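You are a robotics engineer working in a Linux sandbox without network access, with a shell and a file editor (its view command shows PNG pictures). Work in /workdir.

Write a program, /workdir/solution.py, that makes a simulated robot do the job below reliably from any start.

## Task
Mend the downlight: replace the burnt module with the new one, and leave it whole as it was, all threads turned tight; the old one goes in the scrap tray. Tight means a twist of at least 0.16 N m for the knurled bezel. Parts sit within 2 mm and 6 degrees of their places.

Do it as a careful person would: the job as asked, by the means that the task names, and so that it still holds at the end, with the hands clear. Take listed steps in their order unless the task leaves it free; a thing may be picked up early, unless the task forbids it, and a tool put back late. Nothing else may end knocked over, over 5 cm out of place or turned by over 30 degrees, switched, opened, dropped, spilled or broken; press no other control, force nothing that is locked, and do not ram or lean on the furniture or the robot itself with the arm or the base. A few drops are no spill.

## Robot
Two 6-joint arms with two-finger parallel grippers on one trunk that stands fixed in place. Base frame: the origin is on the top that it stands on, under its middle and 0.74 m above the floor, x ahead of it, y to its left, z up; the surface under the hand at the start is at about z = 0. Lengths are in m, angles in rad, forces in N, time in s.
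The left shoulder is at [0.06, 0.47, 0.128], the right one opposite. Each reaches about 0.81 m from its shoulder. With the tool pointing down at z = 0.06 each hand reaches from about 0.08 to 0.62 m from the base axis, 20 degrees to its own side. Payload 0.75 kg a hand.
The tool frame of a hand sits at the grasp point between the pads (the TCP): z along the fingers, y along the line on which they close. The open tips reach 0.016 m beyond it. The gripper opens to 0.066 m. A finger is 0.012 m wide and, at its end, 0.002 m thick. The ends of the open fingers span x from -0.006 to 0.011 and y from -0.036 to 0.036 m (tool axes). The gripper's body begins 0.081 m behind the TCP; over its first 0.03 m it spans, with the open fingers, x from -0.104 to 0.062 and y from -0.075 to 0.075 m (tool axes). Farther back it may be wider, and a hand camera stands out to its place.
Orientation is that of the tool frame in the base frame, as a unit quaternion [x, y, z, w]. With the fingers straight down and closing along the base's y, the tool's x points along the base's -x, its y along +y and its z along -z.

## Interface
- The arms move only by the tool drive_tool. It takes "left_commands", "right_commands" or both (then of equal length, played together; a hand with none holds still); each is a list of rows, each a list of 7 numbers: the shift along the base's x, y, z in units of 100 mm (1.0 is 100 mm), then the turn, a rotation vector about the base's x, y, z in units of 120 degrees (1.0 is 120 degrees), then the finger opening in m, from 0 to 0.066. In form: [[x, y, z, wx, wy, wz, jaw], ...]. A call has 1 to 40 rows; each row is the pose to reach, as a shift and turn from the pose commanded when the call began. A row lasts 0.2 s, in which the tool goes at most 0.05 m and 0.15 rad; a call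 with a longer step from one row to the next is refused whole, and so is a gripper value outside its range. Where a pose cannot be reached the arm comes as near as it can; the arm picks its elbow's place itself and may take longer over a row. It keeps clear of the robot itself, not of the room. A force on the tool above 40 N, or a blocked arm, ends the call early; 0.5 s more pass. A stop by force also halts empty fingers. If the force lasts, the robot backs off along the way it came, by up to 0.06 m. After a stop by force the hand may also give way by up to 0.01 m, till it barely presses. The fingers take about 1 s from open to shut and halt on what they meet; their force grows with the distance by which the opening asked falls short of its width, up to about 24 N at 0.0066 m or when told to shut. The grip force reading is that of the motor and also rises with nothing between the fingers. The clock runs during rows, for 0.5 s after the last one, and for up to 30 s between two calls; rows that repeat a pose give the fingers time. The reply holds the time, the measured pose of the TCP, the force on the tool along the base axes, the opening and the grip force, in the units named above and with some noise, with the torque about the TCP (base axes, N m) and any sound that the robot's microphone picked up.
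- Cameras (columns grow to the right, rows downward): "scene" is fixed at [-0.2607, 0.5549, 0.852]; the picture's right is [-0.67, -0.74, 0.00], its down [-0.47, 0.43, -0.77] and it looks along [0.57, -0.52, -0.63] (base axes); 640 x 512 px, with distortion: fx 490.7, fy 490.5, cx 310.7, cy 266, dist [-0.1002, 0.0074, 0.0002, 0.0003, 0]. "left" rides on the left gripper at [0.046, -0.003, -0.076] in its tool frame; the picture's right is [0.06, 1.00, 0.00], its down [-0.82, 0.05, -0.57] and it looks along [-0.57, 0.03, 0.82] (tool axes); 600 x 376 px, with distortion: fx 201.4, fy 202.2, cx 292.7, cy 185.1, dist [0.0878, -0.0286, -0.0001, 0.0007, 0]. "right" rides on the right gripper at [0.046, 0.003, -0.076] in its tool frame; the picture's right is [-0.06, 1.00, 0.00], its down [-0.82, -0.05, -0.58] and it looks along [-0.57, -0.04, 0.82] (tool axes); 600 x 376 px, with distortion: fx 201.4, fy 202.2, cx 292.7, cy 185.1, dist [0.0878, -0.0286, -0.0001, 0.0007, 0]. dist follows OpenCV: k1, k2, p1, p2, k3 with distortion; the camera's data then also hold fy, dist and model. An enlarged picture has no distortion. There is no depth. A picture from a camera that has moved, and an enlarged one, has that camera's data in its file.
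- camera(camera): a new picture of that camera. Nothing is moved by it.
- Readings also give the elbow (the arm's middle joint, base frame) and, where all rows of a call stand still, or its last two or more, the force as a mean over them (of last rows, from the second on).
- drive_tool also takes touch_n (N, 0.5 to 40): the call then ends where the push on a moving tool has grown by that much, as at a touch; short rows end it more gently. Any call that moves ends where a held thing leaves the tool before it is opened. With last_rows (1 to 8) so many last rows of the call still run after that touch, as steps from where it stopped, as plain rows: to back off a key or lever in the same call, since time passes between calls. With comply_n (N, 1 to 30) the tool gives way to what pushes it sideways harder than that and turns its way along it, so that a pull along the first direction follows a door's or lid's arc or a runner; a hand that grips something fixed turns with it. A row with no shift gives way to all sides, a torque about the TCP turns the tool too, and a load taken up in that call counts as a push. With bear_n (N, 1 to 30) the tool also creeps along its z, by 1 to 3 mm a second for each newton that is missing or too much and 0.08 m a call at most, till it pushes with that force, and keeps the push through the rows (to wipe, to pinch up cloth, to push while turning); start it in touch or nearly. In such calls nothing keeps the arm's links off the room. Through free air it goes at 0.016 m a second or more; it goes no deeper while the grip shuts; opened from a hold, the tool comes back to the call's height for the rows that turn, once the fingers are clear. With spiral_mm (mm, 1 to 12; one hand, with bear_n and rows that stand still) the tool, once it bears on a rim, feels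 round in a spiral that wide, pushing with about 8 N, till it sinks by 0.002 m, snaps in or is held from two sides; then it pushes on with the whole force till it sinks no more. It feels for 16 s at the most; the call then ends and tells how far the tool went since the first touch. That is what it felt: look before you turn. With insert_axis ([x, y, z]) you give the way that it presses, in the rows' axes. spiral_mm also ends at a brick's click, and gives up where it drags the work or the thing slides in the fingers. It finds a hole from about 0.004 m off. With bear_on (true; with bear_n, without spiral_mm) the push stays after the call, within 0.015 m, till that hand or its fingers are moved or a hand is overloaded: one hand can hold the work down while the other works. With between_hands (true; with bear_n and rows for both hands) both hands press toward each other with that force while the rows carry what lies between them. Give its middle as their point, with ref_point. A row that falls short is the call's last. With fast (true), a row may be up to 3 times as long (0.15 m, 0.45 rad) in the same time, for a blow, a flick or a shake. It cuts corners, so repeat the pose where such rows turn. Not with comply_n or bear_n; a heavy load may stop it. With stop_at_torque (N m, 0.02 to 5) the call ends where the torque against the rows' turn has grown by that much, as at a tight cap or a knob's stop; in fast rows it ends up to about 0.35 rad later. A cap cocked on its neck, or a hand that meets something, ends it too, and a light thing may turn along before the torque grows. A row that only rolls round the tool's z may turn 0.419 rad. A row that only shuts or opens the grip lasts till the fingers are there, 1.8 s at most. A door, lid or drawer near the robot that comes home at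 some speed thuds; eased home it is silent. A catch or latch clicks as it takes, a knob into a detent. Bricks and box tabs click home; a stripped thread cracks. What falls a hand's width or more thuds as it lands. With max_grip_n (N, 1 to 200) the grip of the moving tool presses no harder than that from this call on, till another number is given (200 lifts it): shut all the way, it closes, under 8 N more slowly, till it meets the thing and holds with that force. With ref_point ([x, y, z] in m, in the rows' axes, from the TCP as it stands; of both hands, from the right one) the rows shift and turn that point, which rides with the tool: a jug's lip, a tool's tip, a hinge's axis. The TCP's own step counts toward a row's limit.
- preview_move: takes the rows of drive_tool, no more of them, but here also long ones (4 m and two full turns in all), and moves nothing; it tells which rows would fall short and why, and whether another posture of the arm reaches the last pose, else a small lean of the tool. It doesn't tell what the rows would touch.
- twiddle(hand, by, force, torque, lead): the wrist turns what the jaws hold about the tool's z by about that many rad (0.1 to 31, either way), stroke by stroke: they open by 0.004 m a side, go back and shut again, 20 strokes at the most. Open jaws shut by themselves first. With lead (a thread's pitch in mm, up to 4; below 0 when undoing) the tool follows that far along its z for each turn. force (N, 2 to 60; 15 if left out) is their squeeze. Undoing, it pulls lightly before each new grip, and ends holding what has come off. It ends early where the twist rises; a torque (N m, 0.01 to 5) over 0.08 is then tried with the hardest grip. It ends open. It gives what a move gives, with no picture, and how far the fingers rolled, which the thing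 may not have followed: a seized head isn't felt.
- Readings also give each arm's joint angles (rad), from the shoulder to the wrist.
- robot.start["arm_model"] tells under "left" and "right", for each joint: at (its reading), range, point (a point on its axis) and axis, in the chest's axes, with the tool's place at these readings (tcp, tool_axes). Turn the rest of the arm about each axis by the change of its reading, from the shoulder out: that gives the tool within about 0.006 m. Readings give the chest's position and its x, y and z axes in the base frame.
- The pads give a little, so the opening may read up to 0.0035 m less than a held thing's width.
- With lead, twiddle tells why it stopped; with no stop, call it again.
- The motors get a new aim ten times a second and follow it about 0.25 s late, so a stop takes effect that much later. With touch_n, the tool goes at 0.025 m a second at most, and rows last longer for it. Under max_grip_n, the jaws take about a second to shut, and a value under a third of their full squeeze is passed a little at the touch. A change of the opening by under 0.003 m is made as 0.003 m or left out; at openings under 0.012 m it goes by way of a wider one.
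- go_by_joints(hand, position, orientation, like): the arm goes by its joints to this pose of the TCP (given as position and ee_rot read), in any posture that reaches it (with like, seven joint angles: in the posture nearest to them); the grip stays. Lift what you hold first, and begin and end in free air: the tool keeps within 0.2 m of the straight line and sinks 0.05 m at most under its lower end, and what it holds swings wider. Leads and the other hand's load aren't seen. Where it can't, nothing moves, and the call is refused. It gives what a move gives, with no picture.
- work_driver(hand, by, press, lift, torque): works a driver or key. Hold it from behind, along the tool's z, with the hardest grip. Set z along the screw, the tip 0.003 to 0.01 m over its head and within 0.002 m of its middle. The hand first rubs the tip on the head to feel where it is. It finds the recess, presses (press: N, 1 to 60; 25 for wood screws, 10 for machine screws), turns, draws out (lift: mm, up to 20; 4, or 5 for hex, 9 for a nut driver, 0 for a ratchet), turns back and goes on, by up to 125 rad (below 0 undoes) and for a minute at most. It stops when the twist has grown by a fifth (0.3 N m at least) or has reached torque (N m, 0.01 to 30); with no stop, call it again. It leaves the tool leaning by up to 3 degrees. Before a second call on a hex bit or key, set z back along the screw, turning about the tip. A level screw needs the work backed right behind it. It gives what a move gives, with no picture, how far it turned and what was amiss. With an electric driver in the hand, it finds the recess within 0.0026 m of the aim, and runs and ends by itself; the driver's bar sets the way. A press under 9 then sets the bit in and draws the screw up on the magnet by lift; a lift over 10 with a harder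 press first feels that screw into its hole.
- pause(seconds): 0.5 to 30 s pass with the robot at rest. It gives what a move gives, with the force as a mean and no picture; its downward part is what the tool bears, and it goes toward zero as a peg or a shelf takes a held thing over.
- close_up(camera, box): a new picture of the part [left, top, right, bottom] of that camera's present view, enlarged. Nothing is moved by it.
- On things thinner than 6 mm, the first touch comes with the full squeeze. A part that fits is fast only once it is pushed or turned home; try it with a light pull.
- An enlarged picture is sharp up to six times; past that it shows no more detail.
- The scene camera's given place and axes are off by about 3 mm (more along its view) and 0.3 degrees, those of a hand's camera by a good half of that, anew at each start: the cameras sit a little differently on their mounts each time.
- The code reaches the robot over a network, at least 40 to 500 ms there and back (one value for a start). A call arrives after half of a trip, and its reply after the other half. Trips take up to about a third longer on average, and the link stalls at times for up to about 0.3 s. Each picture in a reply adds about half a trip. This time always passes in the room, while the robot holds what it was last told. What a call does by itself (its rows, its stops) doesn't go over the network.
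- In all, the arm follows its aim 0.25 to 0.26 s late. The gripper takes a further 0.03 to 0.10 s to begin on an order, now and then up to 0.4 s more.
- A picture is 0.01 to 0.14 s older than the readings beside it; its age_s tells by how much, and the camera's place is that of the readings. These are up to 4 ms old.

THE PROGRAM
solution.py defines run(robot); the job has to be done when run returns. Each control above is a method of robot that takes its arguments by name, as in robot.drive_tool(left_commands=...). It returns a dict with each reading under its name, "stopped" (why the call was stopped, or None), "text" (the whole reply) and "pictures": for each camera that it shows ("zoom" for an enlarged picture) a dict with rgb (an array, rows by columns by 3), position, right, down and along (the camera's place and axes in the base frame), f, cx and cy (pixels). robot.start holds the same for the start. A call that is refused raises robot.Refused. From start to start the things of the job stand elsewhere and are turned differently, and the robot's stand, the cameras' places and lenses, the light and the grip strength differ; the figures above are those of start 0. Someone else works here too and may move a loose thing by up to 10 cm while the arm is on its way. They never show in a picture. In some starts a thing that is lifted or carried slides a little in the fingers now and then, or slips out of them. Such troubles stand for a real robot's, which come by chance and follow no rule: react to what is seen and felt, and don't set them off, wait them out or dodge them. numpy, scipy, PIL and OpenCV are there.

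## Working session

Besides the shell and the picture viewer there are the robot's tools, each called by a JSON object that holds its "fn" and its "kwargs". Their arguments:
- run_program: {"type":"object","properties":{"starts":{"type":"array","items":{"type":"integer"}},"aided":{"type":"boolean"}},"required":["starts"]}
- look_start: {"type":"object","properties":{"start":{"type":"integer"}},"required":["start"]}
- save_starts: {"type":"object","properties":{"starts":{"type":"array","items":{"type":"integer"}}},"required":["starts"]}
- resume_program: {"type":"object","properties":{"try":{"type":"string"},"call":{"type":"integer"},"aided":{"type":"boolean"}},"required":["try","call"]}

Start 0 reads:
clock: 0.0
left_position: [0.3969, 0.4686, 0.3084]
left_ee_rot: [0.0, 1.0, 0.001, -0.01]
left_contact_force: [-0.6, 0.0, -0.8]
left_ft_torque: [0.03, 0.02, -0.02]
left_grip_width: 0.066
left_grasp_force: 0.0
left_joint angles: [0.005, -0.028, 0.0, 1.333, -0.002, 1.857, 0.003]
left_elbow: [0.111, 0.4701, 0.4301]
right_position: [0.2754, -0.2226, 0.3163]
right_ee_rot: [-0.002, 1.0, -0.007, -0.007]
right_contact_force: [0.2, -0.3, 0.5]
right_ft_torque: [-0.01, -0.01, -0.01]
right_grip_width: 0.066
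right_grasp_force: 0.0
right_joint angles: [0.853, -0.051, 0.0, 1.333, 0.002, 1.878, 0.85]
right_elbow: [0.0889, -0.4367, 0.431]
chest position: [0.0, 0.0001, 0.128]
chest axes: [[1.0, -0.0002, 0.0], [0.0002, 1.0, 0.0], [0.0, 0.0, 1.0]]
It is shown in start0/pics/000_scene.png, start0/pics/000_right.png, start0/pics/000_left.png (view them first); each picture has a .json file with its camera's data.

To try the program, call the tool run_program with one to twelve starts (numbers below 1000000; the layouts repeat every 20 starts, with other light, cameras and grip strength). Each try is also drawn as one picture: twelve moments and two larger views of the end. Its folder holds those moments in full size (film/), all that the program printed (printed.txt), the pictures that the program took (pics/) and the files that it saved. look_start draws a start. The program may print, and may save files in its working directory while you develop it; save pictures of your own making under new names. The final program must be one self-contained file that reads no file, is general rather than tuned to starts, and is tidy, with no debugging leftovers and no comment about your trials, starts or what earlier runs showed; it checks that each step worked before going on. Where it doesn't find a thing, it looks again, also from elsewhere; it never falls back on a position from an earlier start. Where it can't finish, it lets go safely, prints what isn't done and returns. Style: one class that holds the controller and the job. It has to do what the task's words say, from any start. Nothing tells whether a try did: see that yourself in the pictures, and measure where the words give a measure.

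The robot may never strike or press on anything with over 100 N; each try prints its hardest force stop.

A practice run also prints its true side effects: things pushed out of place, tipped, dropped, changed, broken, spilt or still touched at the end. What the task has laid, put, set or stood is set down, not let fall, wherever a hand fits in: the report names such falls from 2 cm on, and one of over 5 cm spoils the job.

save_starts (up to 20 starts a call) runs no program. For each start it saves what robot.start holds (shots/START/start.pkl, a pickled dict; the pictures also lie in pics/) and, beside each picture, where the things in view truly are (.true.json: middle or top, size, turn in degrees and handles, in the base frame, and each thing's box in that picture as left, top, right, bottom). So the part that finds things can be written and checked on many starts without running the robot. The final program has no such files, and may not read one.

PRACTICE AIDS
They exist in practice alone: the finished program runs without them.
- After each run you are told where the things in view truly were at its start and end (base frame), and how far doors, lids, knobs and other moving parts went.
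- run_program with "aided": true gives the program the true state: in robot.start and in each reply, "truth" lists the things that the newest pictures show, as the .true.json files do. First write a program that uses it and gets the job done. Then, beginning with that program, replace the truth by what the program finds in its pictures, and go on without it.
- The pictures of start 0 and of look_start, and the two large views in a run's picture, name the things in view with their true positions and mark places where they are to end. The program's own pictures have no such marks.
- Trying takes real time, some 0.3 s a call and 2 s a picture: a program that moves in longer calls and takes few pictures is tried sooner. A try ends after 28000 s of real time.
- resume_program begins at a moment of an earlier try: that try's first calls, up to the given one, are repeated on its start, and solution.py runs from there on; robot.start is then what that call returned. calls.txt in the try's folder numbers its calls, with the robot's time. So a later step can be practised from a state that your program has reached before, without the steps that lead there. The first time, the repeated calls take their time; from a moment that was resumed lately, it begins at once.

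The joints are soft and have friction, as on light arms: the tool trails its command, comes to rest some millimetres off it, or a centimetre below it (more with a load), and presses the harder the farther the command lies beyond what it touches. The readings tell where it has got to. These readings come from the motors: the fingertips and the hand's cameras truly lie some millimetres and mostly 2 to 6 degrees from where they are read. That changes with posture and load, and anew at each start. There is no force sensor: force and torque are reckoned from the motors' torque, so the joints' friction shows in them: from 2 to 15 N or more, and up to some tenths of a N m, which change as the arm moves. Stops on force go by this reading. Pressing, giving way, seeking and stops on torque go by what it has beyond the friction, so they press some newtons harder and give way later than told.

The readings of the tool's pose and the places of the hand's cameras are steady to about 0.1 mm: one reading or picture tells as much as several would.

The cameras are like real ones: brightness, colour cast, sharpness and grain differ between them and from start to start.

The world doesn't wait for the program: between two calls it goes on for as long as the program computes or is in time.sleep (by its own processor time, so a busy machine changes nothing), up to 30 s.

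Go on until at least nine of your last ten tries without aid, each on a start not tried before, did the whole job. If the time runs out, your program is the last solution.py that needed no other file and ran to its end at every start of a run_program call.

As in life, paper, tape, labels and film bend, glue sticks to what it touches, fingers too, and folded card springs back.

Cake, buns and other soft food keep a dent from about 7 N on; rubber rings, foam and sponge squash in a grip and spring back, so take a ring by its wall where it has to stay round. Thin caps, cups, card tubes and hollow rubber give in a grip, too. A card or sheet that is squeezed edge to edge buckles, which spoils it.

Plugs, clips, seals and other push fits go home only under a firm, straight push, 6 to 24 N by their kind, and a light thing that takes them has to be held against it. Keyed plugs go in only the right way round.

```bash
cd /workdir; ls -laR . | head -50; cat start0/pics/*.json
```

```text
.:
total 16
drwxr-xr-x  4 agent agent 4096 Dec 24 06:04 .
drwxr-xr-x 22 root  root  4096 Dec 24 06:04 ..
drwxr-xr-x  2 agent agent 4096 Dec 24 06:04 pics
drwxr-xr-x  3 agent agent 4096 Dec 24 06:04 start0

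./pics:
total 8
drwxr-xr-x 2 agent agent 4096 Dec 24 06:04 .
drwxr-xr-x 4 agent agent 4096 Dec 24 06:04 ..

./start0:
total 12
drwxr-xr-x 3 agent agent 4096 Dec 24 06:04 .
drwxr-xr-x 4 agent agent 4096 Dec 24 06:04 ..
drwxr-xr-x 2 agent agent 4096 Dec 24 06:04 pics

./start0/pics:
total 996
drwxr-xr-x 2 agent agent   4096 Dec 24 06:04 .
drwxr-xr-x 3 agent agent   4096 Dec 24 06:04 ..
-rw-r--r-- 1 agent agent    276 Jan  1  1970 000_left.json
-rw-r--r-- 1 agent agent 277522 Jan  1  1970 000_left.png
-rw-r--r-- 1 agent agent    280 Jan  1  1970 000_right.json
-rw-r--r-- 1 agent agent 334311 Jan  1  1970 000_right.png
-rw-r--r-- 1 agent agent    277 Jan  1  1970 000_scene.json
-rw-r--r-- 1 agent agent 384538 Jan  1  1970 000_scene.png
{"position": [0.3524, 0.4656, 0.386], "right": [-0.0593, 0.9982, 0.0031], "down": [0.8288, 0.0475, 0.5575], "along": [0.5563, 0.0356, -0.8302], "f": 201.4, "cx": 292.7, "cy": 185.1, "fy": 202.2, "dist": [0.0878, -0.0286, -0.0001, 0.0007, 0], "model": "radial", "age_s": 0.038}{"position": [0.2307, -0.2195, 0.3929], "right": [0.0562, 0.9983, -0.0152], "down": [0.8251, -0.0379, 0.5636], "along": [0.5621, -0.0442, -0.8259], "f": 201.4, "cx": 292.7, "cy": 185.1, "fy": 202.2, "dist": [0.0878, -0.0286, -0.0001, 0.0007, 0], "model": "radial", "age_s": 0.041}{"position": [-0.2607, 0.5549, 0.852], "right": [-0.6719, -0.7407, 0.0], "down": [-0.4686, 0.4251, -0.7744], "along": [0.5736, -0.5203, -0.6327], "f": 490.7, "cx": 310.7, "cy": 266.0, "fy": 490.5, "dist": [-0.1002, 0.0074, 0.0002, 0.0003, 0], "model": "radial", "age_s": 0.021}
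```

View /workdir/start0/pics/000_scene.png

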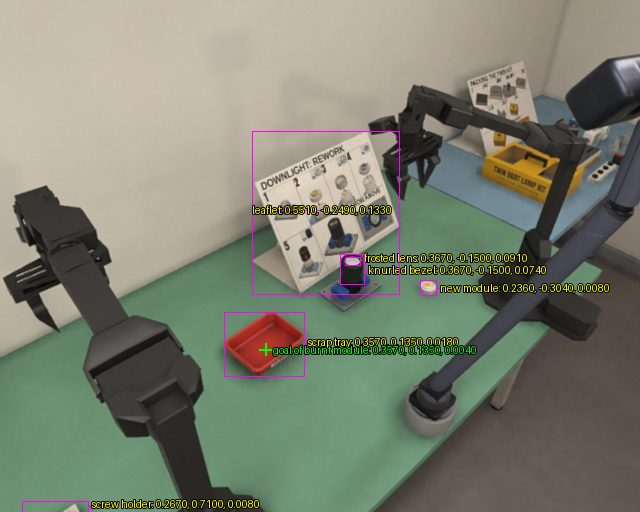

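View /workdir/start0/pics/000_right.png

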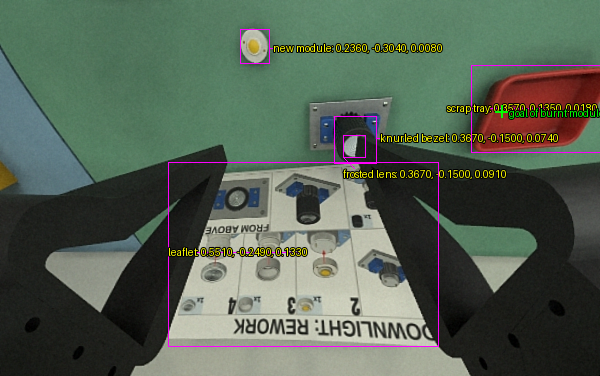

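View /workdir/start0/pics/000_left.png

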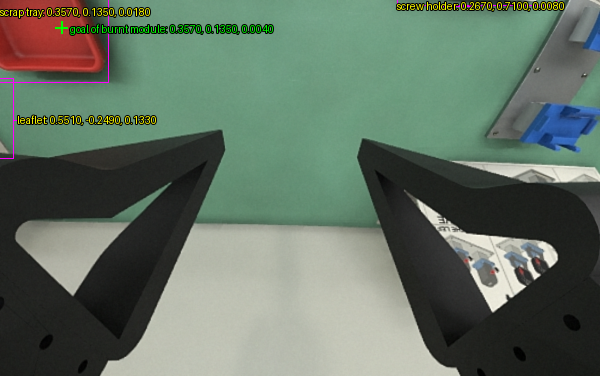

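{"fn": "save_starts", "kwargs": {"starts": [0,1,2,3,4,5,6,7,8,9,10,11,12,13,14,15,16,17,18,19]}}

```text
shots/0: start.pkl, pics/000_scene.true.json, pics/000_right.true.json, pics/000_left.true.json
shots/1: start.pkl, pics/000_scene.true.json, pics/000_right.true.json, pics/000_left.true.json
shots/2: start.pkl, pics/000_scene.true.json, pics/000_right.true.json, pics/000_left.true.json
shots/3: start.pkl, pics/000_scene.true.json, pics/000_right.true.json, pics/000_left.true.json
shots/4: start.pkl, pics/000_scene.true.json, pics/000_right.true.json, pics/000_left.true.json
shots/5: start.pkl, pics/000_scene.true.json, pics/000_right.true.json, pics/000_left.true.json
shots/6: start.pkl, pics/000_scene.true.json, pics/000_right.true.json, pics/000_left.true.json
shots/7: start.pkl, pics/000_scene.true.json, pics/000_right.true.json, pics/000_left.true.json
shots/8: start.pkl, pics/000_scene.true.json, pics/000_right.true.json, pics/000_left.true.json
shots/9: start.pkl, pics/000_scene.true.json, pics/000_right.true.json, pics/000_left.true.json
shots/10: start.pkl, pics/000_scene.true.json, pics/000_right.true.json, pics/000_left.true.json
shots/11: start.pkl, pics/000_scene.true.json, pics/000_right.true.json, pics/000_left.true.json
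shots/12: start.pkl, pics/000_scene.true.json, pics/000_right.true.json, pics/000_left.true.json
shots/13: start.pkl, pics/000_scene.true.json, pics/000_right.true.json, pics/000_left.true.json
shots/14: start.pkl, pics/000_scene.true.json, pics/000_right.true.json, pics/000_left.true.json
shots/15: start.pkl, pics/000_scene.true.json, pics/000_right.true.json, pics/000_left.true.json
shots/16: start.pkl, pics/000_scene.true.json, pics/000_right.true.json, pics/000_left.true.json
shots/17: start.pkl, pics/000_scene.true.json, pics/000_right.true.json, pics/000_left.true.json
shots/18: start.pkl, pics/000_scene.true.json, pics/000_right.true.json, pics/000_left.true.json
shots/19: start.pkl, pics/000_scene.true.json, pics/000_right.true.json, pics/000_left.true.json
```

```bash
cd /workdir; ls -R shots | head -40; cat shots/0/pics/*true.json; python -c "
import pickle
d=pickle.load(open('shots/0/start.pkl','rb'))
for k,v in d.items():
    if k!='pictures': print(k, v)
for k,v in d['pictures'].items(): print(k,{a:(b if a!='rgb' else b.shape) for a,b in v.items()})
"; nproc; free -g; python -V; pip list 2>/dev/null
```

```text
shots:
0
1
10
11
12
13
14
15
16
17
18
19
2
3
4
5
6
7
8
9

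shots/0:
pics
start.pkl

shots/0/pics:
000_left.json
000_left.png
000_left.true.json
000_right.json
000_right.png
000_right.true.json
000_scene.json
000_scene.png
000_scene.true.json

shots/1:
pics
start.pkl
{"time_s": 0.0, "things": [{"name": "new module", "centre": [0.236, -0.304, 0.008], "size": [0.041, 0.041, 0.015], "yaw": 68.0, "tilt": 0, "foot_top_z": [0.0, 0.015]}, {"name": "frosted lens", "centre": [0.367, -0.15, 0.091], "size": [0.045, 0.045, 0.013], "yaw": -90.0, "tilt": 0, "foot_top_z": [0.084, 0.097]}, {"name": "knurled bezel", "centre": [0.367, -0.15, 0.074], "size": [0.057, 0.057, 0.052], "yaw": -90.0, "tilt": 0, "foot_top_z": [0.049, 0.1]}, {"name": "scrap tray", "top": [0.357, 0.135, 0.004], "size": [0.118, 0.088], "yaw": -87.0}, {"name": "leaflet", "centre": [0.551, -0.249, 0.133], "size": [0.42, 0.193, 0.265], "yaw": -87.0, "tilt": 0, "foot_top_z": [0.0, 0.265], "box": [-66, 78, 13, 158]}, {"name": "screw holder", "centre": [0.267, 0.71, 0.008], "size": [0.19, 0.04, 0.016], "yaw": -90.0, "tilt": 0, "foot_top_z": [0.0, 0.016], "box": [397, -59, 556, 5]}, {"name": "scrap tray", "centre": [0.357, 0.135, 0.018], "size": [0.15, 0.12, 0.035], "yaw": -87.0, "tilt": 0, "foot_top_z": [0.0, 0.035], "box": [-49, -53, 108, 82]}]}{"time_s": 0.0, "things": [{"name": "new module", "centre": [0.236, -0.304, 0.008], "size": [0.041, 0.041, 0.015], "yaw": 68.0, "tilt": 0, "foot_top_z": [0.0, 0.015], "box": [240, 29, 269, 63]}, {"name": "frosted lens", "centre": [0.367, -0.15, 0.091], "size": [0.045, 0.045, 0.013], "yaw": -90.0, "tilt": 0, "foot_top_z": [0.084, 0.097], "box": [343, 135, 365, 157]}, {"name": "knurled bezel", "centre": [0.367, -0.15, 0.074], "size": [0.057, 0.057, 0.052], "yaw": -90.0, "tilt": 0, "foot_top_z": [0.049, 0.1], "box": [334, 116, 376, 163]}, {"name":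 "scrap tray", "top": [0.357, 0.135, 0.004], "size": [0.118, 0.088], "yaw": -87.0}, {"name": "leaflet", "centre": [0.551, -0.249, 0.133], "size": [0.42, 0.193, 0.265], "yaw": -87.0, "tilt": 0, "foot_top_z": [0.0, 0.265], "box": [168, 162, 438, 346]}, {"name": "screw holder", "centre": [0.267, 0.71, 0.008], "size": [0.19, 0.04, 0.016], "yaw": -90.0, "tilt": 0, "foot_top_z": [0.0, 0.016]}, {"name": "scrap tray", "centre": [0.357, 0.135, 0.018], "size": [0.15, 0.12, 0.035], "yaw": -87.0, "tilt": 0, "foot_top_z": [0.0, 0.035], "box": [471, 65, 615, 152]}]}{"time_s": 0.0, "things": [{"name": "new module", "centre": [0.236, -0.304, 0.008], "size": [0.041, 0.041, 0.015], "yaw": 68.0, "tilt": 0, "foot_top_z": [0.0, 0.015], "box": [420, 280, 436, 295]}, {"name": "frosted lens", "centre": [0.367, -0.15, 0.091], "size": [0.045, 0.045, 0.013], "yaw": -90.0, "tilt": 0, "foot_top_z": [0.084, 0.097], "box": [345, 257, 360, 265]}, {"name": "knurled bezel", "centre": [0.367, -0.15, 0.074], "size": [0.057, 0.057, 0.052], "yaw": -90.0, "tilt": 0, "foot_top_z": [0.049, 0.1], "box": [340, 254, 364, 284]}, {"name": "scrap tray", "top": [0.357, 0.135, 0.004], "size": [0.118, 0.088], "yaw": -87.0}, {"name": "leaflet", "centre": [0.551, -0.249, 0.133], "size": [0.42, 0.193, 0.265], "yaw": -87.0, "tilt": 0, "foot_top_z": [0.0, 0.265], "box": [252, 131, 399, 294]}, {"name": "screw holder", "centre": [0.267, 0.71, 0.008], "size": [0.19, 0.04, 0.016], "yaw": -90.0, "tilt": 0, "foot_top_z": [0.0, 0.016], "box": [22, 501, 88, 541]}, {"name": "scrap tray", "centre": [0.357, 0.135, 0.018], "size": [0.15, 0.12, 0.035], "yaw": -87.0, "tilt": 0, "foot_top_z": [0.0, 0.035], "box": [224, 312, 304, 376]}]}stopped None
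text clock: 0.0
left_position: [0.3969, 0.4686, 0.3084]
left_ee_rot: [0.0, 1.0, 0.001, -0.01]
left_contact_force: [-0.6, 0.0, -0.8]
left_ft_torque: [0.03, 0.02, -0.02]
left_grip_width: 0.066
left_grasp_force: 0.0
left_joint angles: [0.005, -0.028, 0.0, 1.333, -0.002, 1.857, 0.003]
left_elbow: [0.111, 0.4701, 0.4301]
right_position: [0.2754, -0.2226, 0.3163]
right_ee_rot: [-0.002, 1.0, -0.007, -0.007]
right_contact_force: [0.2, -0.3, 0.5]
right_ft_torque: [-0.01, -0.01, -0.01]
right_grip_width: 0.066
right_grasp_force: 0.0
right_joint angles: [0.853, -0.051, 0.0, 1.333, 0.002, 1.878, 0.85]
right_elbow: [0.0889, -0.4367, 0.431]
chest position: [0.0, 0.0001, 0.128]
chest axes: [[1.0, -0.0002, 0.0], [0.0002, 1.0, 0.0], [0.0, 0.0, 1.0]]
clock 0.0
left_position [0.3969, 0.4686, 0.3084]
left_ee_rot [0.0, 1.0, 0.001, -0.01]
left_contact_force [-0.6, 0.0, -0.8]
left_ft_torque [0.03, 0.02, -0.02]
left_grip_width 0.066
left_grasp_force 0.0
left_joint angles [0.005, -0.028, 0.0, 1.333, -0.002, 1.857, 0.003]
left_elbow [0.111, 0.4701, 0.4301]
right_position [0.2754, -0.2226, 0.3163]
right_ee_rot [-0.002, 1.0, -0.007, -0.007]
right_contact_force [0.2, -0.3, 0.5]
right_ft_torque [-0.01, -0.01, -0.01]
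right_grip_width 0.066
right_grasp_force 0.0
right_joint angles [0.853, -0.051, 0.0, 1.333, 0.002, 1.878, 0.85]
right_elbow [0.0889, -0.4367, 0.431]
chest position [0.0, 0.0001, 0.128]
chest axes [[1.0, -0.0002, 0.0], [0.0002, 1.0, 0.0], [0.0, 0.0, 1.0]]
arm_model {'left': {'at': [0.00489, -0.02758, 0.0, 1.33273, -0.00175, 1.8572, 0.00349], 'range': [[-3.05433, 3.05433], [-1.81514, 1.22173], [0.0, 0.0], [0.03491, 3.10669], [-3.05433, 3.05433], [-1.8326, 2.19911], [-3.05433, 3.05433]], 'point': [[0.06, 0.47, -0.048], [0.06, 0.47, 0.0], [0.06, 0.47, 0.0], [0.1113, 0.4697, 0.3016], [0.3042, 0.4688, 0.3541], [0.4007, 0.4683, 0.3803], [0.3986, 0.4685, 0.2756]], 'axis': [[0.0, 0.0, -1.0], [0.005, 1.0, 0.0], [0.0, 0.0, 0.0], [0.005, 1.0, 0.0], [-0.9649, 0.0048, -0.2625], [0.0045, 1.0, 0.0016], [0.0207, -0.0017, 0.9998]], 'slides': [False, False, False, False, False, False, False], 'tcp': [0.3967, 0.4687, 0.1806], 'tool_axes': [[-0.9998, 0.0002, 0.0199], [0.0002, 1.0, 0.0017], [-0.0199, 0.0017, -0.9998]]}, 'right': {'at': [0.85382, -0.05096, 0.0, 1.33396, 0.00105, 1.87885, 0.8498], 'range': [[-3.05433, 3.05433], [-1.81514, 1.22173], [0.0, 0.0], [0.03491, 3.10669], [-3.05433, 3.05433], [-1.8326, 2.19911], [-3.05433, 3.05433]], 'point': [[0.06, -0.47, -0.048], [0.06, -0.47, 0.0], [0.06, -0.47, 0.0], [0.089, -0.4367, 0.3027], [0.215, -0.2921, 0.3595], [0.2781, -0.2199, 0.3878], [0.2766, -0.2214, 0.2831]], 'axis': [[0.0, 0.0, 1.0], [-0.7538, 0.6571, 0.0], [0.0, 0.0, 0.0], [-0.7538, 0.6571, 0.0], [0.6301, 0.7228, 0.2839], [-0.754, 0.6569, 0.001], [-0.0139, -0.0146, -0.9998]], 'slides': [False, False, False, False, False, False, False], 'tcp': [0.2753, -0.2228, 0.1881], 'tool_axes': [[-0.9999, -0.0034, 0.0132], [-0.0036, 0.9999, -0.0145], [-0.0131, -0.0145, -0.9998]]}}
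scene {'position': array([-0.2607,  0.5549,  0.852 ]), 'right': array([-0.6719, -0.7407,  0.    ]), 'down': array([-0.4686,  0.4251, -0.7744]), 'along': array([ 0.5736, -0.5203, -0.6327]), 'f': 490.7, 'cx': 310.7, 'cy': 266.0, 'fy': 490.5, 'dist': array([-0.1002,  0.0074,  0.0002,  0.0003,  0.    ]), 'model': 'radial', 'age_s': 0.021, 'rgb': (512, 640, 3)}
right {'position': array([ 0.2307, -0.2195,  0.3929]), 'right': array([ 0.0562,  0.9983, -0.0152]), 'down': array([ 0.8251, -0.0379,  0.5636]), 'along': array([ 0.5621, -0.0442, -0.8259]), 'f': 201.4, 'cx': 292.7, 'cy': 185.1, 'fy': 202.2, 'dist': array([ 0.0878, -0.0286, -0.0001,  0.0007,  0.    ]), 'model': 'radial', 'age_s': 0.041, 'rgb': (376, 600, 3)}
left {'position': array([0.3524, 0.4656, 0.386 ]), 'right': array([-0.0593,  0.9982,  0.0031]), 'down': array([0.8288, 0.0475, 0.5575]), 'along': array([ 0.5563,  0.0356, -0.8302]), 'f': 201.4, 'cx': 292.7, 'cy': 185.1, 'fy': 202.2, 'dist': array([ 0.0878, -0.0286, -0.0001,  0.0007,  0.    ]), 'model': 'radial', 'age_s': 0.038, 'rgb': (376, 600, 3)}
2
               total        used        free      shared  buff/cache   available
Mem:               3           0           3           0           0           3
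Swap:              0           0           0
Python 3.13.15
```

```bash
cd /workdir; mkdir -p mine; python -c "
import json,pickle
from PIL import Image
import numpy as np
for s in range(20):
    t=json.load(open(f'shots/{s}/pics/000_scene.true.json'))
    d=pickle.load(open(f'shots/{s}/start.pkl','rb'))
    print(s, d['left_position'], d['right_position'], d['pictures']['scene']['position'], d['pictures']['scene']['along'], d['arm_model']['left']['point'][1])
    for x in t['things']:
        if 'centre' in x: print('    ',x['name'],x['centre'],x['size'],x['yaw'])
for k in range(5):
    im=Image.new('RGB',(1280,1024))
    for i in range(4):
        d=pickle.load(open(f'shots/{4*k+i}/start.pkl','rb'))
        im.paste(Image.fromarray(d['pictures']['scene']['rgb']),((i%2)*640,(i//2)*512))
    im.save(f'mine/sc{k}.png')
"; python -c "import cv2,scipy,numpy;print(cv2.__version__,scipy.__version__,numpy.__version__)"; python -c "import matplotlib"
```

```text
0 [0.3969, 0.4686, 0.3084] [0.2754, -0.2226, 0.3163] [-0.2607  0.5549  0.852 ] [ 0.5736 -0.5203 -0.6327] [0.06, 0.47, 0.0]
     new module [0.236, -0.304, 0.008] [0.041, 0.041, 0.015] 68.0
     frosted lens [0.367, -0.15, 0.091] [0.045, 0.045, 0.013] -90.0
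     knurled bezel [0.367, -0.15, 0.074] [0.057, 0.057, 0.052] -90.0
     leaflet [0.551, -0.249, 0.133] [0.42, 0.193, 0.265] -87.0
     screw holder [0.267, 0.71, 0.008] [0.19, 0.04, 0.016] -90.0
     scrap tray [0.357, 0.135, 0.018] [0.15, 0.12, 0.035] -87.0
1 [0.3495, 0.0515, 0.246] [0.3007, -0.2906, 0.2811] [-0.299   0.9326  1.2167] [ 0.351  -0.6446 -0.6792] [0.06, 0.47, 0.0]
     new module [0.266, -0.196, 0.008] [0.041, 0.041, 0.015] -11.0
     frosted lens [0.367, -0.15, 0.091] [0.045, 0.045, 0.013] -90.0
     knurled bezel [0.367, -0.15, 0.074] [0.057, 0.057, 0.052] -90.0
     scrap tray [0.357, 0.135, 0.018] [0.15, 0.12, 0.035] -87.0
     leaflet [0.559, -0.037, 0.133] [0.42, 0.193, 0.265] -87.0
2 [0.3963, 0.4686, 0.2896] [0.3311, -0.3011, 0.2964] [-0.1489 -0.4541  0.9193] [ 0.3934  0.4578 -0.7973] [0.06, 0.47, 0.0]
     new module [0.09, -0.259, 0.008] [0.041, 0.041, 0.015] 104.0
     frosted lens [0.267, -0.1, 0.091] [0.045, 0.045, 0.013] -90.0
     knurled bezel [0.267, -0.1, 0.074] [0.057, 0.057, 0.052] -90.0
     leaflet [0.481, -0.191, 0.133] [0.42, 0.193, 0.265] -99.0
     scrap tray [0.257, 0.185, 0.018] [0.15, 0.12, 0.035] -87.0
3 [0.3436, 0.0816, 0.2465] [0.3042, -0.1797, 0.2797] [-0.1796  0.5656  0.6757] [ 0.4265 -0.6794 -0.5971] [0.06, 0.47, 0.0]
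     new module [0.25, -0.169, 0.008] [0.041, 0.041, 0.015] 38.0
     frosted lens [0.317, -0.05, 0.091] [0.045, 0.045, 0.013] -90.0
     knurled bezel [0.317, -0.05, 0.074] [0.057, 0.057, 0.052] -90.0
     leaflet [0.507, -0.187, 0.133] [0.42, 0.193, 0.265] -92.0
     scrap tray [0.307, 0.235, 0.018] [0.15, 0.12, 0.035] -87.0
4 [0.341, 0.0913, 0.2467] [0.3024, -0.183, 0.249] [-0.5183  0.5535  1.014 ] [ 0.5357 -0.5039 -0.6776] [0.06, 0.47, 0.0]
     new module [0.182, -0.297, 0.008] [0.041, 0.041, 0.015] -129.0
     frosted lens [0.317, -0.05, 0.091] [0.045, 0.045, 0.013] -90.0
     knurled bezel [0.317, -0.05, 0.074] [0.057, 0.057, 0.052] -90.0
     leaflet [0.499, -0.163, 0.133] [0.42, 0.193, 0.265] -81.0
     scrap tray [0.307, 0.235, 0.018] [0.15, 0.12, 0.035] -87.0
5 [0.3452, 0.0732, 0.2463] [0.3494, -0.2291, 0.2488] [-0.1018 -0.4617  0.7329] [ 0.4189  0.5645 -0.7112] [0.06, 0.47, 0.0]
     new module [0.289, -0.261, 0.008] [0.041, 0.041, 0.015] -173.0
     frosted lens [0.317, -0.1, 0.091] [0.045, 0.045, 0.013] -90.0
     knurled bezel [0.317, -0.1, 0.074] [0.057, 0.057, 0.052] -90.0
     scrap tray [0.307, 0.185, 0.018] [0.15, 0.12, 0.035] -87.0
     leaflet [0.565, -0.047, 0.133] [0.42, 0.193, 0.265] -89.0
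6 [0.3444, 0.0771, 0.2469] [0.317, -0.1547, 0.248] [-0.2333  0.479   0.7547] [ 0.4828 -0.5402 -0.6893] [0.06, 0.47, 0.0]
     new module [0.221, -0.226, 0.008] [0.041, 0.041, 0.015] -113.0
     frosted lens [0.267, -0.05, 0.091] [0.045, 0.045, 0.013] -90.0
     knurled bezel [0.267, -0.05, 0.074] [0.057, 0.057, 0.052] -90.0
     leaflet [0.472, -0.168, 0.133] [0.42, 0.193, 0.265] -86.0
     scrap tray [0.257, 0.235, 0.018] [0.15, 0.12, 0.035] -87.0
7 [0.348, 0.0611, 0.2463] [0.2868, -0.2077, 0.3174] [-0.1941  0.3763  0.6585] [ 0.5663 -0.5687 -0.5965] [0.06, 0.47, 0.0]
     new module [0.389, -0.279, 0.008] [0.041, 0.041, 0.015] -111.0
     frosted lens [0.367, -0.15, 0.091] [0.045, 0.045, 0.013] -90.0
     knurled bezel [0.367, -0.15, 0.074] [0.057, 0.057, 0.052] -90.0
     scrap tray [0.357, 0.135, 0.018] [0.15, 0.12, 0.035] -87.0
     leaflet [0.575, -0.173, 0.133] [0.42, 0.193, 0.265] -85.0
8 [0.2877, 0.0197, 0.2463] [0.2869, -0.2064, 0.3181] [ 0.0453 -0.6831  0.6749] [ 0.3162  0.6827 -0.6588] [0.06, 0.47, 0.0]
     new module [0.429, -0.338, 0.008] [0.041, 0.041, 0.015] 5.0
     frosted lens [0.367, -0.1, 0.091] [0.045, 0.045, 0.013] -90.0
     knurled bezel [0.367, -0.1, 0.074] [0.057, 0.057, 0.052] -90.0
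     scrap tray [0.357, 0.185, 0.018] [0.15, 0.12, 0.035] -87.0
     leaflet [0.576, -0.007, 0.133] [0.42, 0.193, 0.265] -81.0
9 [0.3347, 0.1118, 0.2469] [0.3149, -0.1584, 0.248] [ 0.2522 -0.6961  0.6069] [ 0.1045  0.7895 -0.6048] [0.06, 0.47, 0.0]
     new module [0.338, -0.245, 0.008] [0.041, 0.041, 0.015] -26.0
     frosted lens [0.367, -0.05, 0.091] [0.045, 0.045, 0.013] -90.0
     knurled bezel [0.367, -0.05, 0.074] [0.057, 0.057, 0.052] -90.0
     scrap tray [0.357, 0.235, 0.018] [0.15, 0.12, 0.035] -87.0
     leaflet [0.582, -0.035, 0.133] [0.42, 0.193, 0.265] -80.0
10 [0.3178, 0.2732, 0.3223] [0.2871, -0.0183, 0.246] [-0.6636  0.9906  1.1773] [ 0.5516 -0.5641 -0.6144] [0.06, 0.47, 0.0]
     new module [0.252, -0.057, 0.008] [0.041, 0.041, 0.015] 109.0
     frosted lens [0.317, 0.05, 0.091] [0.045, 0.045, 0.013] -90.0
     knurled bezel [0.317, 0.05, 0.074] [0.057, 0.057, 0.052] -90.0
     leaflet [0.491, -0.053, 0.133] [0.42, 0.193, 0.265] -92.0
     scrap tray [0.307, 0.335, 0.018] [0.15, 0.12, 0.035] -87.0
11 [0.3078, 0.1748, 0.2872] [0.3453, -0.0666, 0.247] [-0.2769 -0.6017  1.181 ] [ 0.4294  0.4695 -0.7715] [0.06, 0.47, 0.0]
     new module [0.138, -0.063, 0.008] [0.041, 0.041, 0.015] 101.0
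     frosted lens [0.317, 0.0, 0.091] [0.045, 0.045, 0.013] -90.0
     knurled bezel [0.317, 0.0, 0.074] [0.057, 0.057, 0.052] -90.0
     leaflet [0.517, -0.141, 0.133] [0.42, 0.193, 0.265] -84.0
     scrap tray [0.307, 0.285, 0.018] [0.15, 0.12, 0.035] -87.0
12 [0.3045, 0.1808, 0.249] [0.33, -0.124, 0.2479] [-0.3599  0.9535  1.4101] [ 0.35   -0.5482 -0.7596] [0.06, 0.47, 0.0]
     new module [0.142, -0.062, 0.008] [0.041, 0.041, 0.015] -130.0
     frosted lens [0.367, 0.0, 0.091] [0.045, 0.045, 0.013] -90.0
     knurled bezel [0.367, 0.0, 0.074] [0.057, 0.057, 0.052] -90.0
     scrap tray [0.357, 0.285, 0.018] [0.15, 0.12, 0.035] -87.0
     leaflet [0.618, 0.061, 0.133] [0.42, 0.193, 0.265] -93.0
13 [0.3049, 0.1787, 0.2481] [0.3406, -0.0865, 0.2467] [-0.4621 -0.8958  1.0274] [ 0.4986  0.6641 -0.5571] [0.06, 0.47, 0.0]
     new module [0.404, -0.097, 0.008] [0.041, 0.041, 0.015] -46.0
     frosted lens [0.367, 0.0, 0.091] [0.045, 0.045, 0.013] -90.0
     knurled bezel [0.367, 0.0, 0.074] [0.057, 0.057, 0.052] -90.0
     scrap tray [0.357, 0.285, 0.018] [0.15, 0.12, 0.035] -87.0
     leaflet [0.594, 0.043, 0.133] [0.42, 0.193, 0.265] -99.0
14 [0.3398, 0.244, 0.2481] [0.3397, -0.0924, 0.2469] [-0.0143  0.1723  0.9442] [ 0.3504 -0.0648 -0.9343] [0.06, 0.47, 0.0]
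     new module [0.271, 0.043, 0.008] [0.041, 0.041, 0.015] 126.0
     frosted lens [0.367, 0.0, 0.091] [0.045, 0.045, 0.013] -90.0
     knurled bezel [0.367, 0.0, 0.074] [0.057, 0.057, 0.052] -90.0
     scrap tray [0.357, 0.285, 0.018] [0.15, 0.12, 0.035] -87.0
     leaflet [0.602, -0.004, 0.133] [0.42, 0.193, 0.265] -97.0
15 [0.3214, 0.1473, 0.2479] [0.3359, -0.1058, 0.2472] [-0.1765 -0.2059  1.3325] [ 0.2838  0.1409 -0.9485] [0.06, 0.47, 0.0]
     new module [0.2, -0.187, 0.008] [0.041, 0.041, 0.015] 24.0
     frosted lens [0.317, 0.0, 0.091] [0.045, 0.045, 0.013] -90.0
     knurled bezel [0.317, 0.0, 0.074] [0.057, 0.057, 0.052] -90.0
     scrap tray [0.307, 0.285, 0.018] [0.15, 0.12, 0.035] -87.0
     leaflet [0.56, -0.106, 0.133] [0.42, 0.193, 0.265] -85.0
16 [0.3006, 0.1878, 0.2977] [0.3453, -0.0676, 0.2468] [-0.0973 -0.3869  0.8054] [ 0.5127  0.4844 -0.7089] [0.06, 0.47, 0.0]
     new module [0.449, 0.077, 0.008] [0.041, 0.041, 0.015] -47.0
     frosted lens [0.367, 0.0, 0.091] [0.045, 0.045, 0.013] -90.0
     knurled bezel [0.367, 0.0, 0.074] [0.057, 0.057, 0.052] -90.0
     scrap tray [0.357, 0.285, 0.018] [0.15, 0.12, 0.035] -87.0
     leaflet [0.608, -0.119, 0.133] [0.42, 0.193, 0.265] -88.0
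17 [0.3111, 0.1681, 0.248] [0.3468, -0.0575, 0.2459] [-0.5023 -0.8262  1.1164] [ 0.4987  0.6038 -0.6219] [0.06, 0.47, 0.0]
     new module [0.359, -0.132, 0.008] [0.041, 0.041, 0.015] 4.0
     frosted lens [0.367, 0.05, 0.091] [0.045, 0.045, 0.013] -90.0
     knurled bezel [0.367, 0.05, 0.074] [0.057, 0.057, 0.052] -90.0
     leaflet [0.561, 0.05, 0.133] [0.42, 0.193, 0.265] -93.0
     scrap tray [0.357, 0.335, 0.018] [0.15, 0.12, 0.035] -87.0
18 [0.3322, 0.1192, 0.2473] [0.2984, -0.1885, 0.249] [-0.194   0.4197  0.6974] [ 0.5543 -0.5268 -0.6444] [0.06, 0.47, 0.0]
     new module [0.369, -0.221, 0.008] [0.041, 0.041, 0.015] 58.0
     frosted lens [0.367, -0.05, 0.091] [0.045, 0.045, 0.013] -90.0
     knurled bezel [0.367, -0.05, 0.074] [0.057, 0.057, 0.052] -90.0
     scrap tray [0.357, 0.235, 0.018] [0.15, 0.12, 0.035] -87.0
     leaflet [0.539, -0.083, 0.133] [0.42, 0.193, 0.265] -86.0
19 [0.3262, 0.1353, 0.2479] [0.3108, -0.168, 0.294] [-0.306   0.5346  0.7014] [ 0.5155 -0.634  -0.5765] [0.06, 0.47, 0.0]
     new module [0.154, -0.211, 0.008] [0.041, 0.041, 0.015] 3.0
     frosted lens [0.367, -0.05, 0.091] [0.045, 0.045, 0.013] -90.0
     knurled bezel [0.367, -0.05, 0.074] [0.057, 0.057, 0.052] -90.0
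     scrap tray [0.357, 0.235, 0.018] [0.15, 0.12, 0.035] -87.0
     leaflet [0.583, -0.107, 0.133] [0.42, 0.193, 0.265] -86.0
4.12.0 1.16.1 2.3.5Traceback (most recent call last):
  File "<string>", line 1, in <module>
    import matplotlib
ModuleNotFoundError: No module named 'matplotlib'
```

View /workdir/mine/sc0.png

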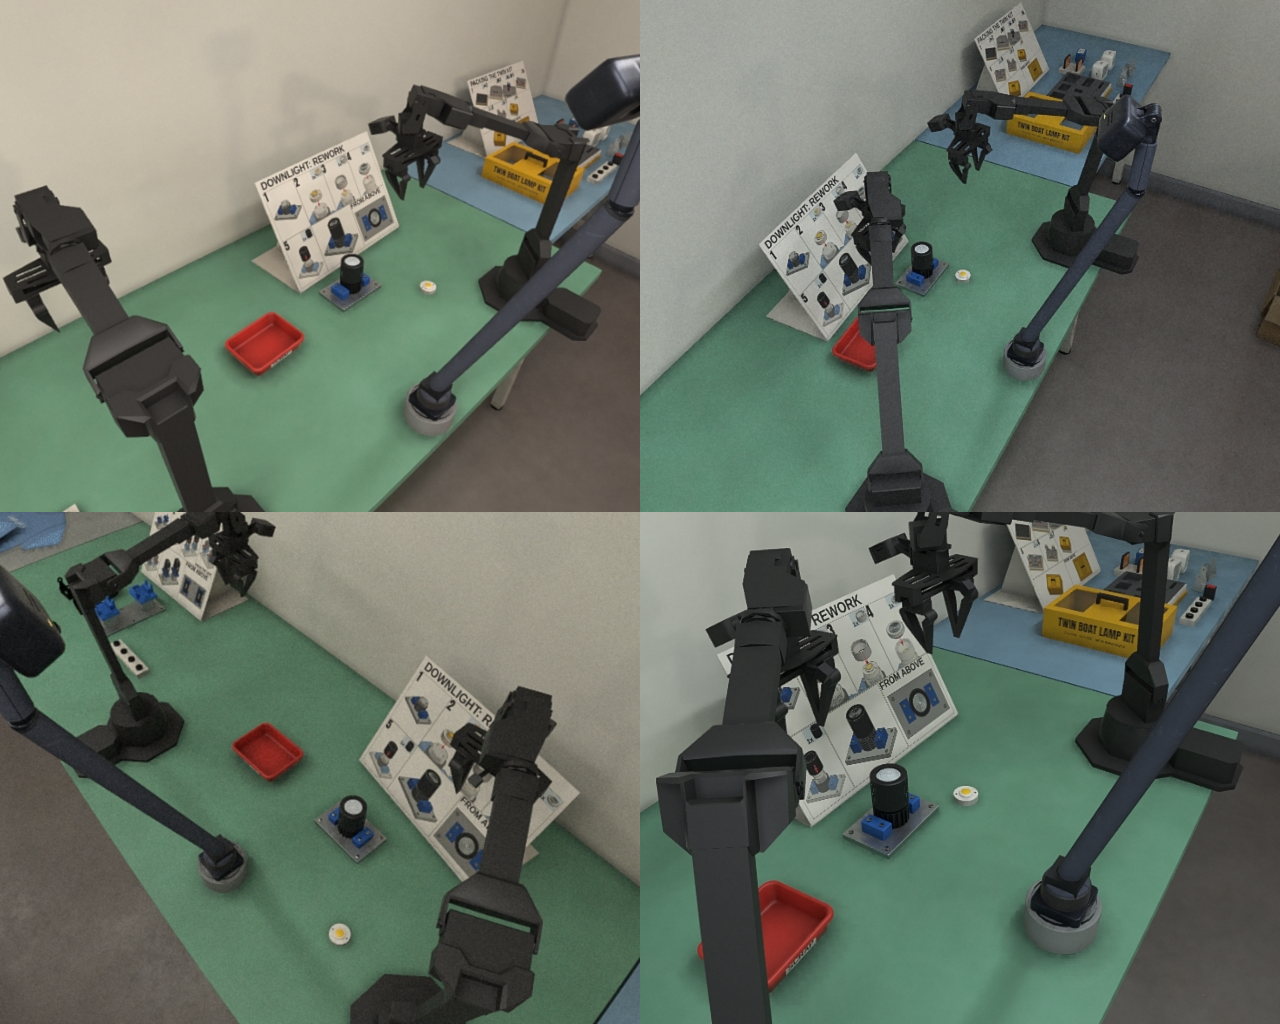

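View /workdir/mine/sc2.png

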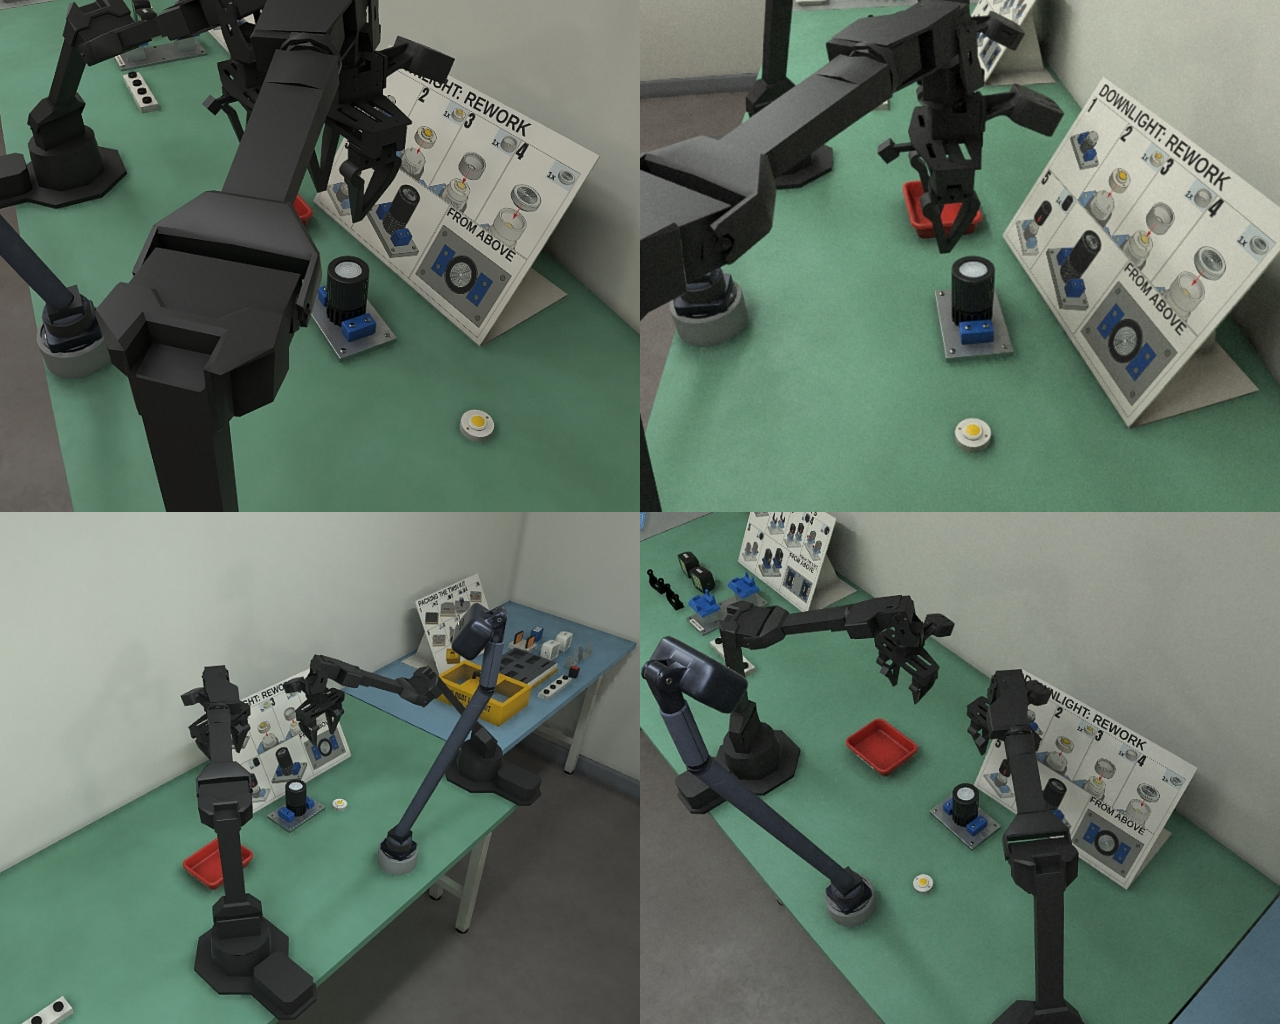

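View /workdir/mine/sc3.png

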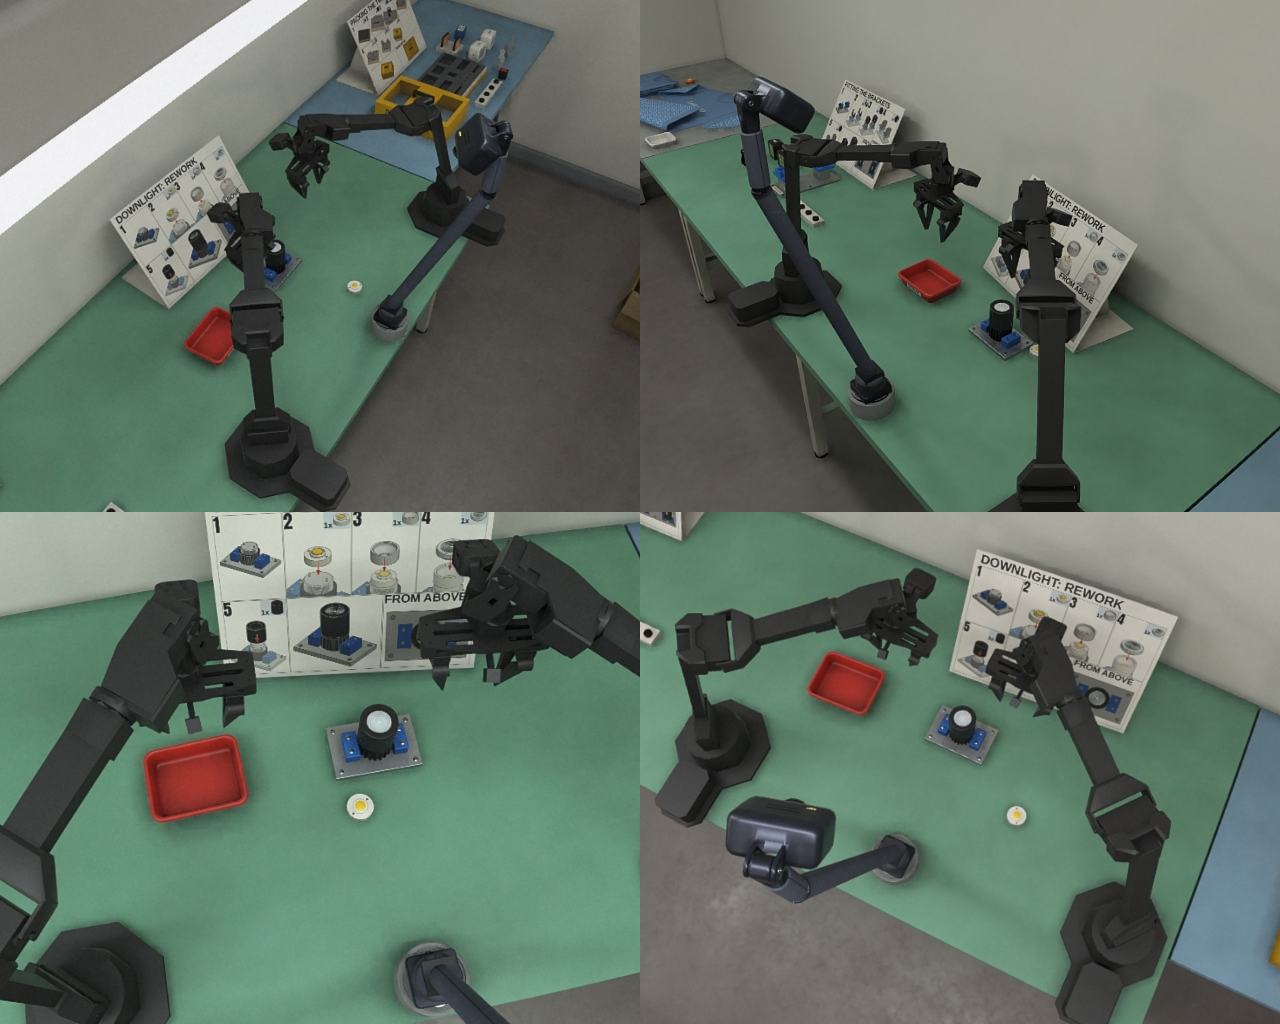

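```bash
cd /workdir; cat > solution.py <<'E'
import numpy as np
from PIL import Image
def run(robot):
    def z(cam, box, name):
        r = robot.close_up(camera=cam, box=box)
        p = r['pictures']['zoom']
        print(name, p['rgb'].shape, {k: v for k, v in p.items() if k != 'rgb'}, r['clock'])
        Image.fromarray(p['rgb']).save(name + '.png')
        return r
    print(robot.start.get('truth'))
    r=z('right', [168, 162, 438, 346], 'a')
    print(r['text'])
    z('right', [260, 220, 370, 320], 'b')
    z('right', [170, 220, 280, 320], 'c')
    z('right', [310, 95, 410, 170], 'd')
    z('right', [225, 20, 285, 70], 'e')
    z('scene', [310, 240, 390, 320], 'f')
    z('scene', [250, 130, 400, 295], 'g')
E
```

```text
(no output)
```

{"fn": "run_program", "kwargs": {"starts": [0], "aided": true}}

```text
start 0: the program crashed; ended at 0 s after 1 calls; force stops 0; side effects: none; picture: runs/002_start0/film.png
truly, at the start (base frame, m): new module middle [0.236, -0.304, 0.008], turned 68.0 degrees; frosted lens middle [0.367, -0.15, 0.091], turned -90.0 degrees; knurled bezel middle [0.367, -0.15, 0.074], turned -90.0 degrees; scrap tray top [0.357, 0.135, 0.004], turned -87.0 degrees; leaflet middle [0.551, -0.249, 0.133], turned -87.0 degrees; screw holder middle [0.267, 0.71, 0.008], turned -90.0 degrees; scrap tray middle [0.357, 0.135, 0.018], turned -87.0 degrees
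truly, at the end (base frame, m): new module middle [0.236, -0.304, 0.008], turned 68.0 degrees; frosted lens middle [0.367, -0.15, 0.091], turned -90.0 degrees; knurled bezel middle [0.367, -0.15, 0.074], turned -90.0 degrees; scrap tray top [0.357, 0.135, 0.004], turned -87.0 degrees; leaflet middle [0.551, -0.249, 0.133], turned -87.0 degrees; screw holder middle [0.267, 0.71, 0.008], turned -90.0 degrees; scrap tray middle [0.357, 0.135, 0.018], turned -87.0 degrees
[{'name': 'new module', 'centre': [0.236, -0.304, 0.008], 'size': [0.041, 0.041, 0.015], 'yaw': 68.0, 'tilt': 0, 'foot_top_z': [0.0, 0.015]}, {'name': 'frosted lens', 'centre': [0.367, -0.15, 0.091], 'size': [0.045, 0.045, 0.013], 'yaw': -90.0, 'tilt': 0, 'foot_top_z': [0.084, 0.097]}, {'name': 'knurled bezel', 'centre': [0.367, -0.15, 0.074], 'size': [0.057, 0.057, 0.052], 'yaw': -90.0, 'tilt': 0, 'foot_top_z': [0.049, 0.1]}, {'name': 'scrap tray', 'top': [0.357, 0.135, 0.004], 'size': [0.118, 0.088], 'yaw': -87.0}, {'name': 'leaflet', 'centre': [0.551, -0.249, 0.133], 'size': [0.42, 0.193, 0.265], 'yaw': -87.0, 'tilt': 0, 'foot_top_z': [0.0, 0.265]}, {'name': 'screw holder', 'centre': [0.267, 0.71, 0.008], 'size': [0.19, 0.04, 0.016], 'yaw': -90.0, 'tilt': 0, 'foot_top_z': [0.0, 0.016]}, {'name': 'scrap tray', 'centre': [0.357, 0.135, 0.018], 'size': [0.15, 0.12, 0.035], 'yaw': -87.0, 'tilt': 0, 'foot_top_z': [0.0, 0.035]}]
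Traceback (most recent call last):
  File "solution.py", line 11, in run
    r=z('right', [168, 162, 438, 346], 'a')
  File "solution.py", line 7, in z
    print(name, p['rgb'].shape, {k: v for k, v in p.items() if k != 'rgb'}, r['clock'])
                                                                            ~^^^^^^^^^
KeyError: 'clock'
```

```bash
cd /workdir; sed -i "s/, r\['clock'\])/, list(r.keys()))/" solution.py
```

```text
(no output)
```

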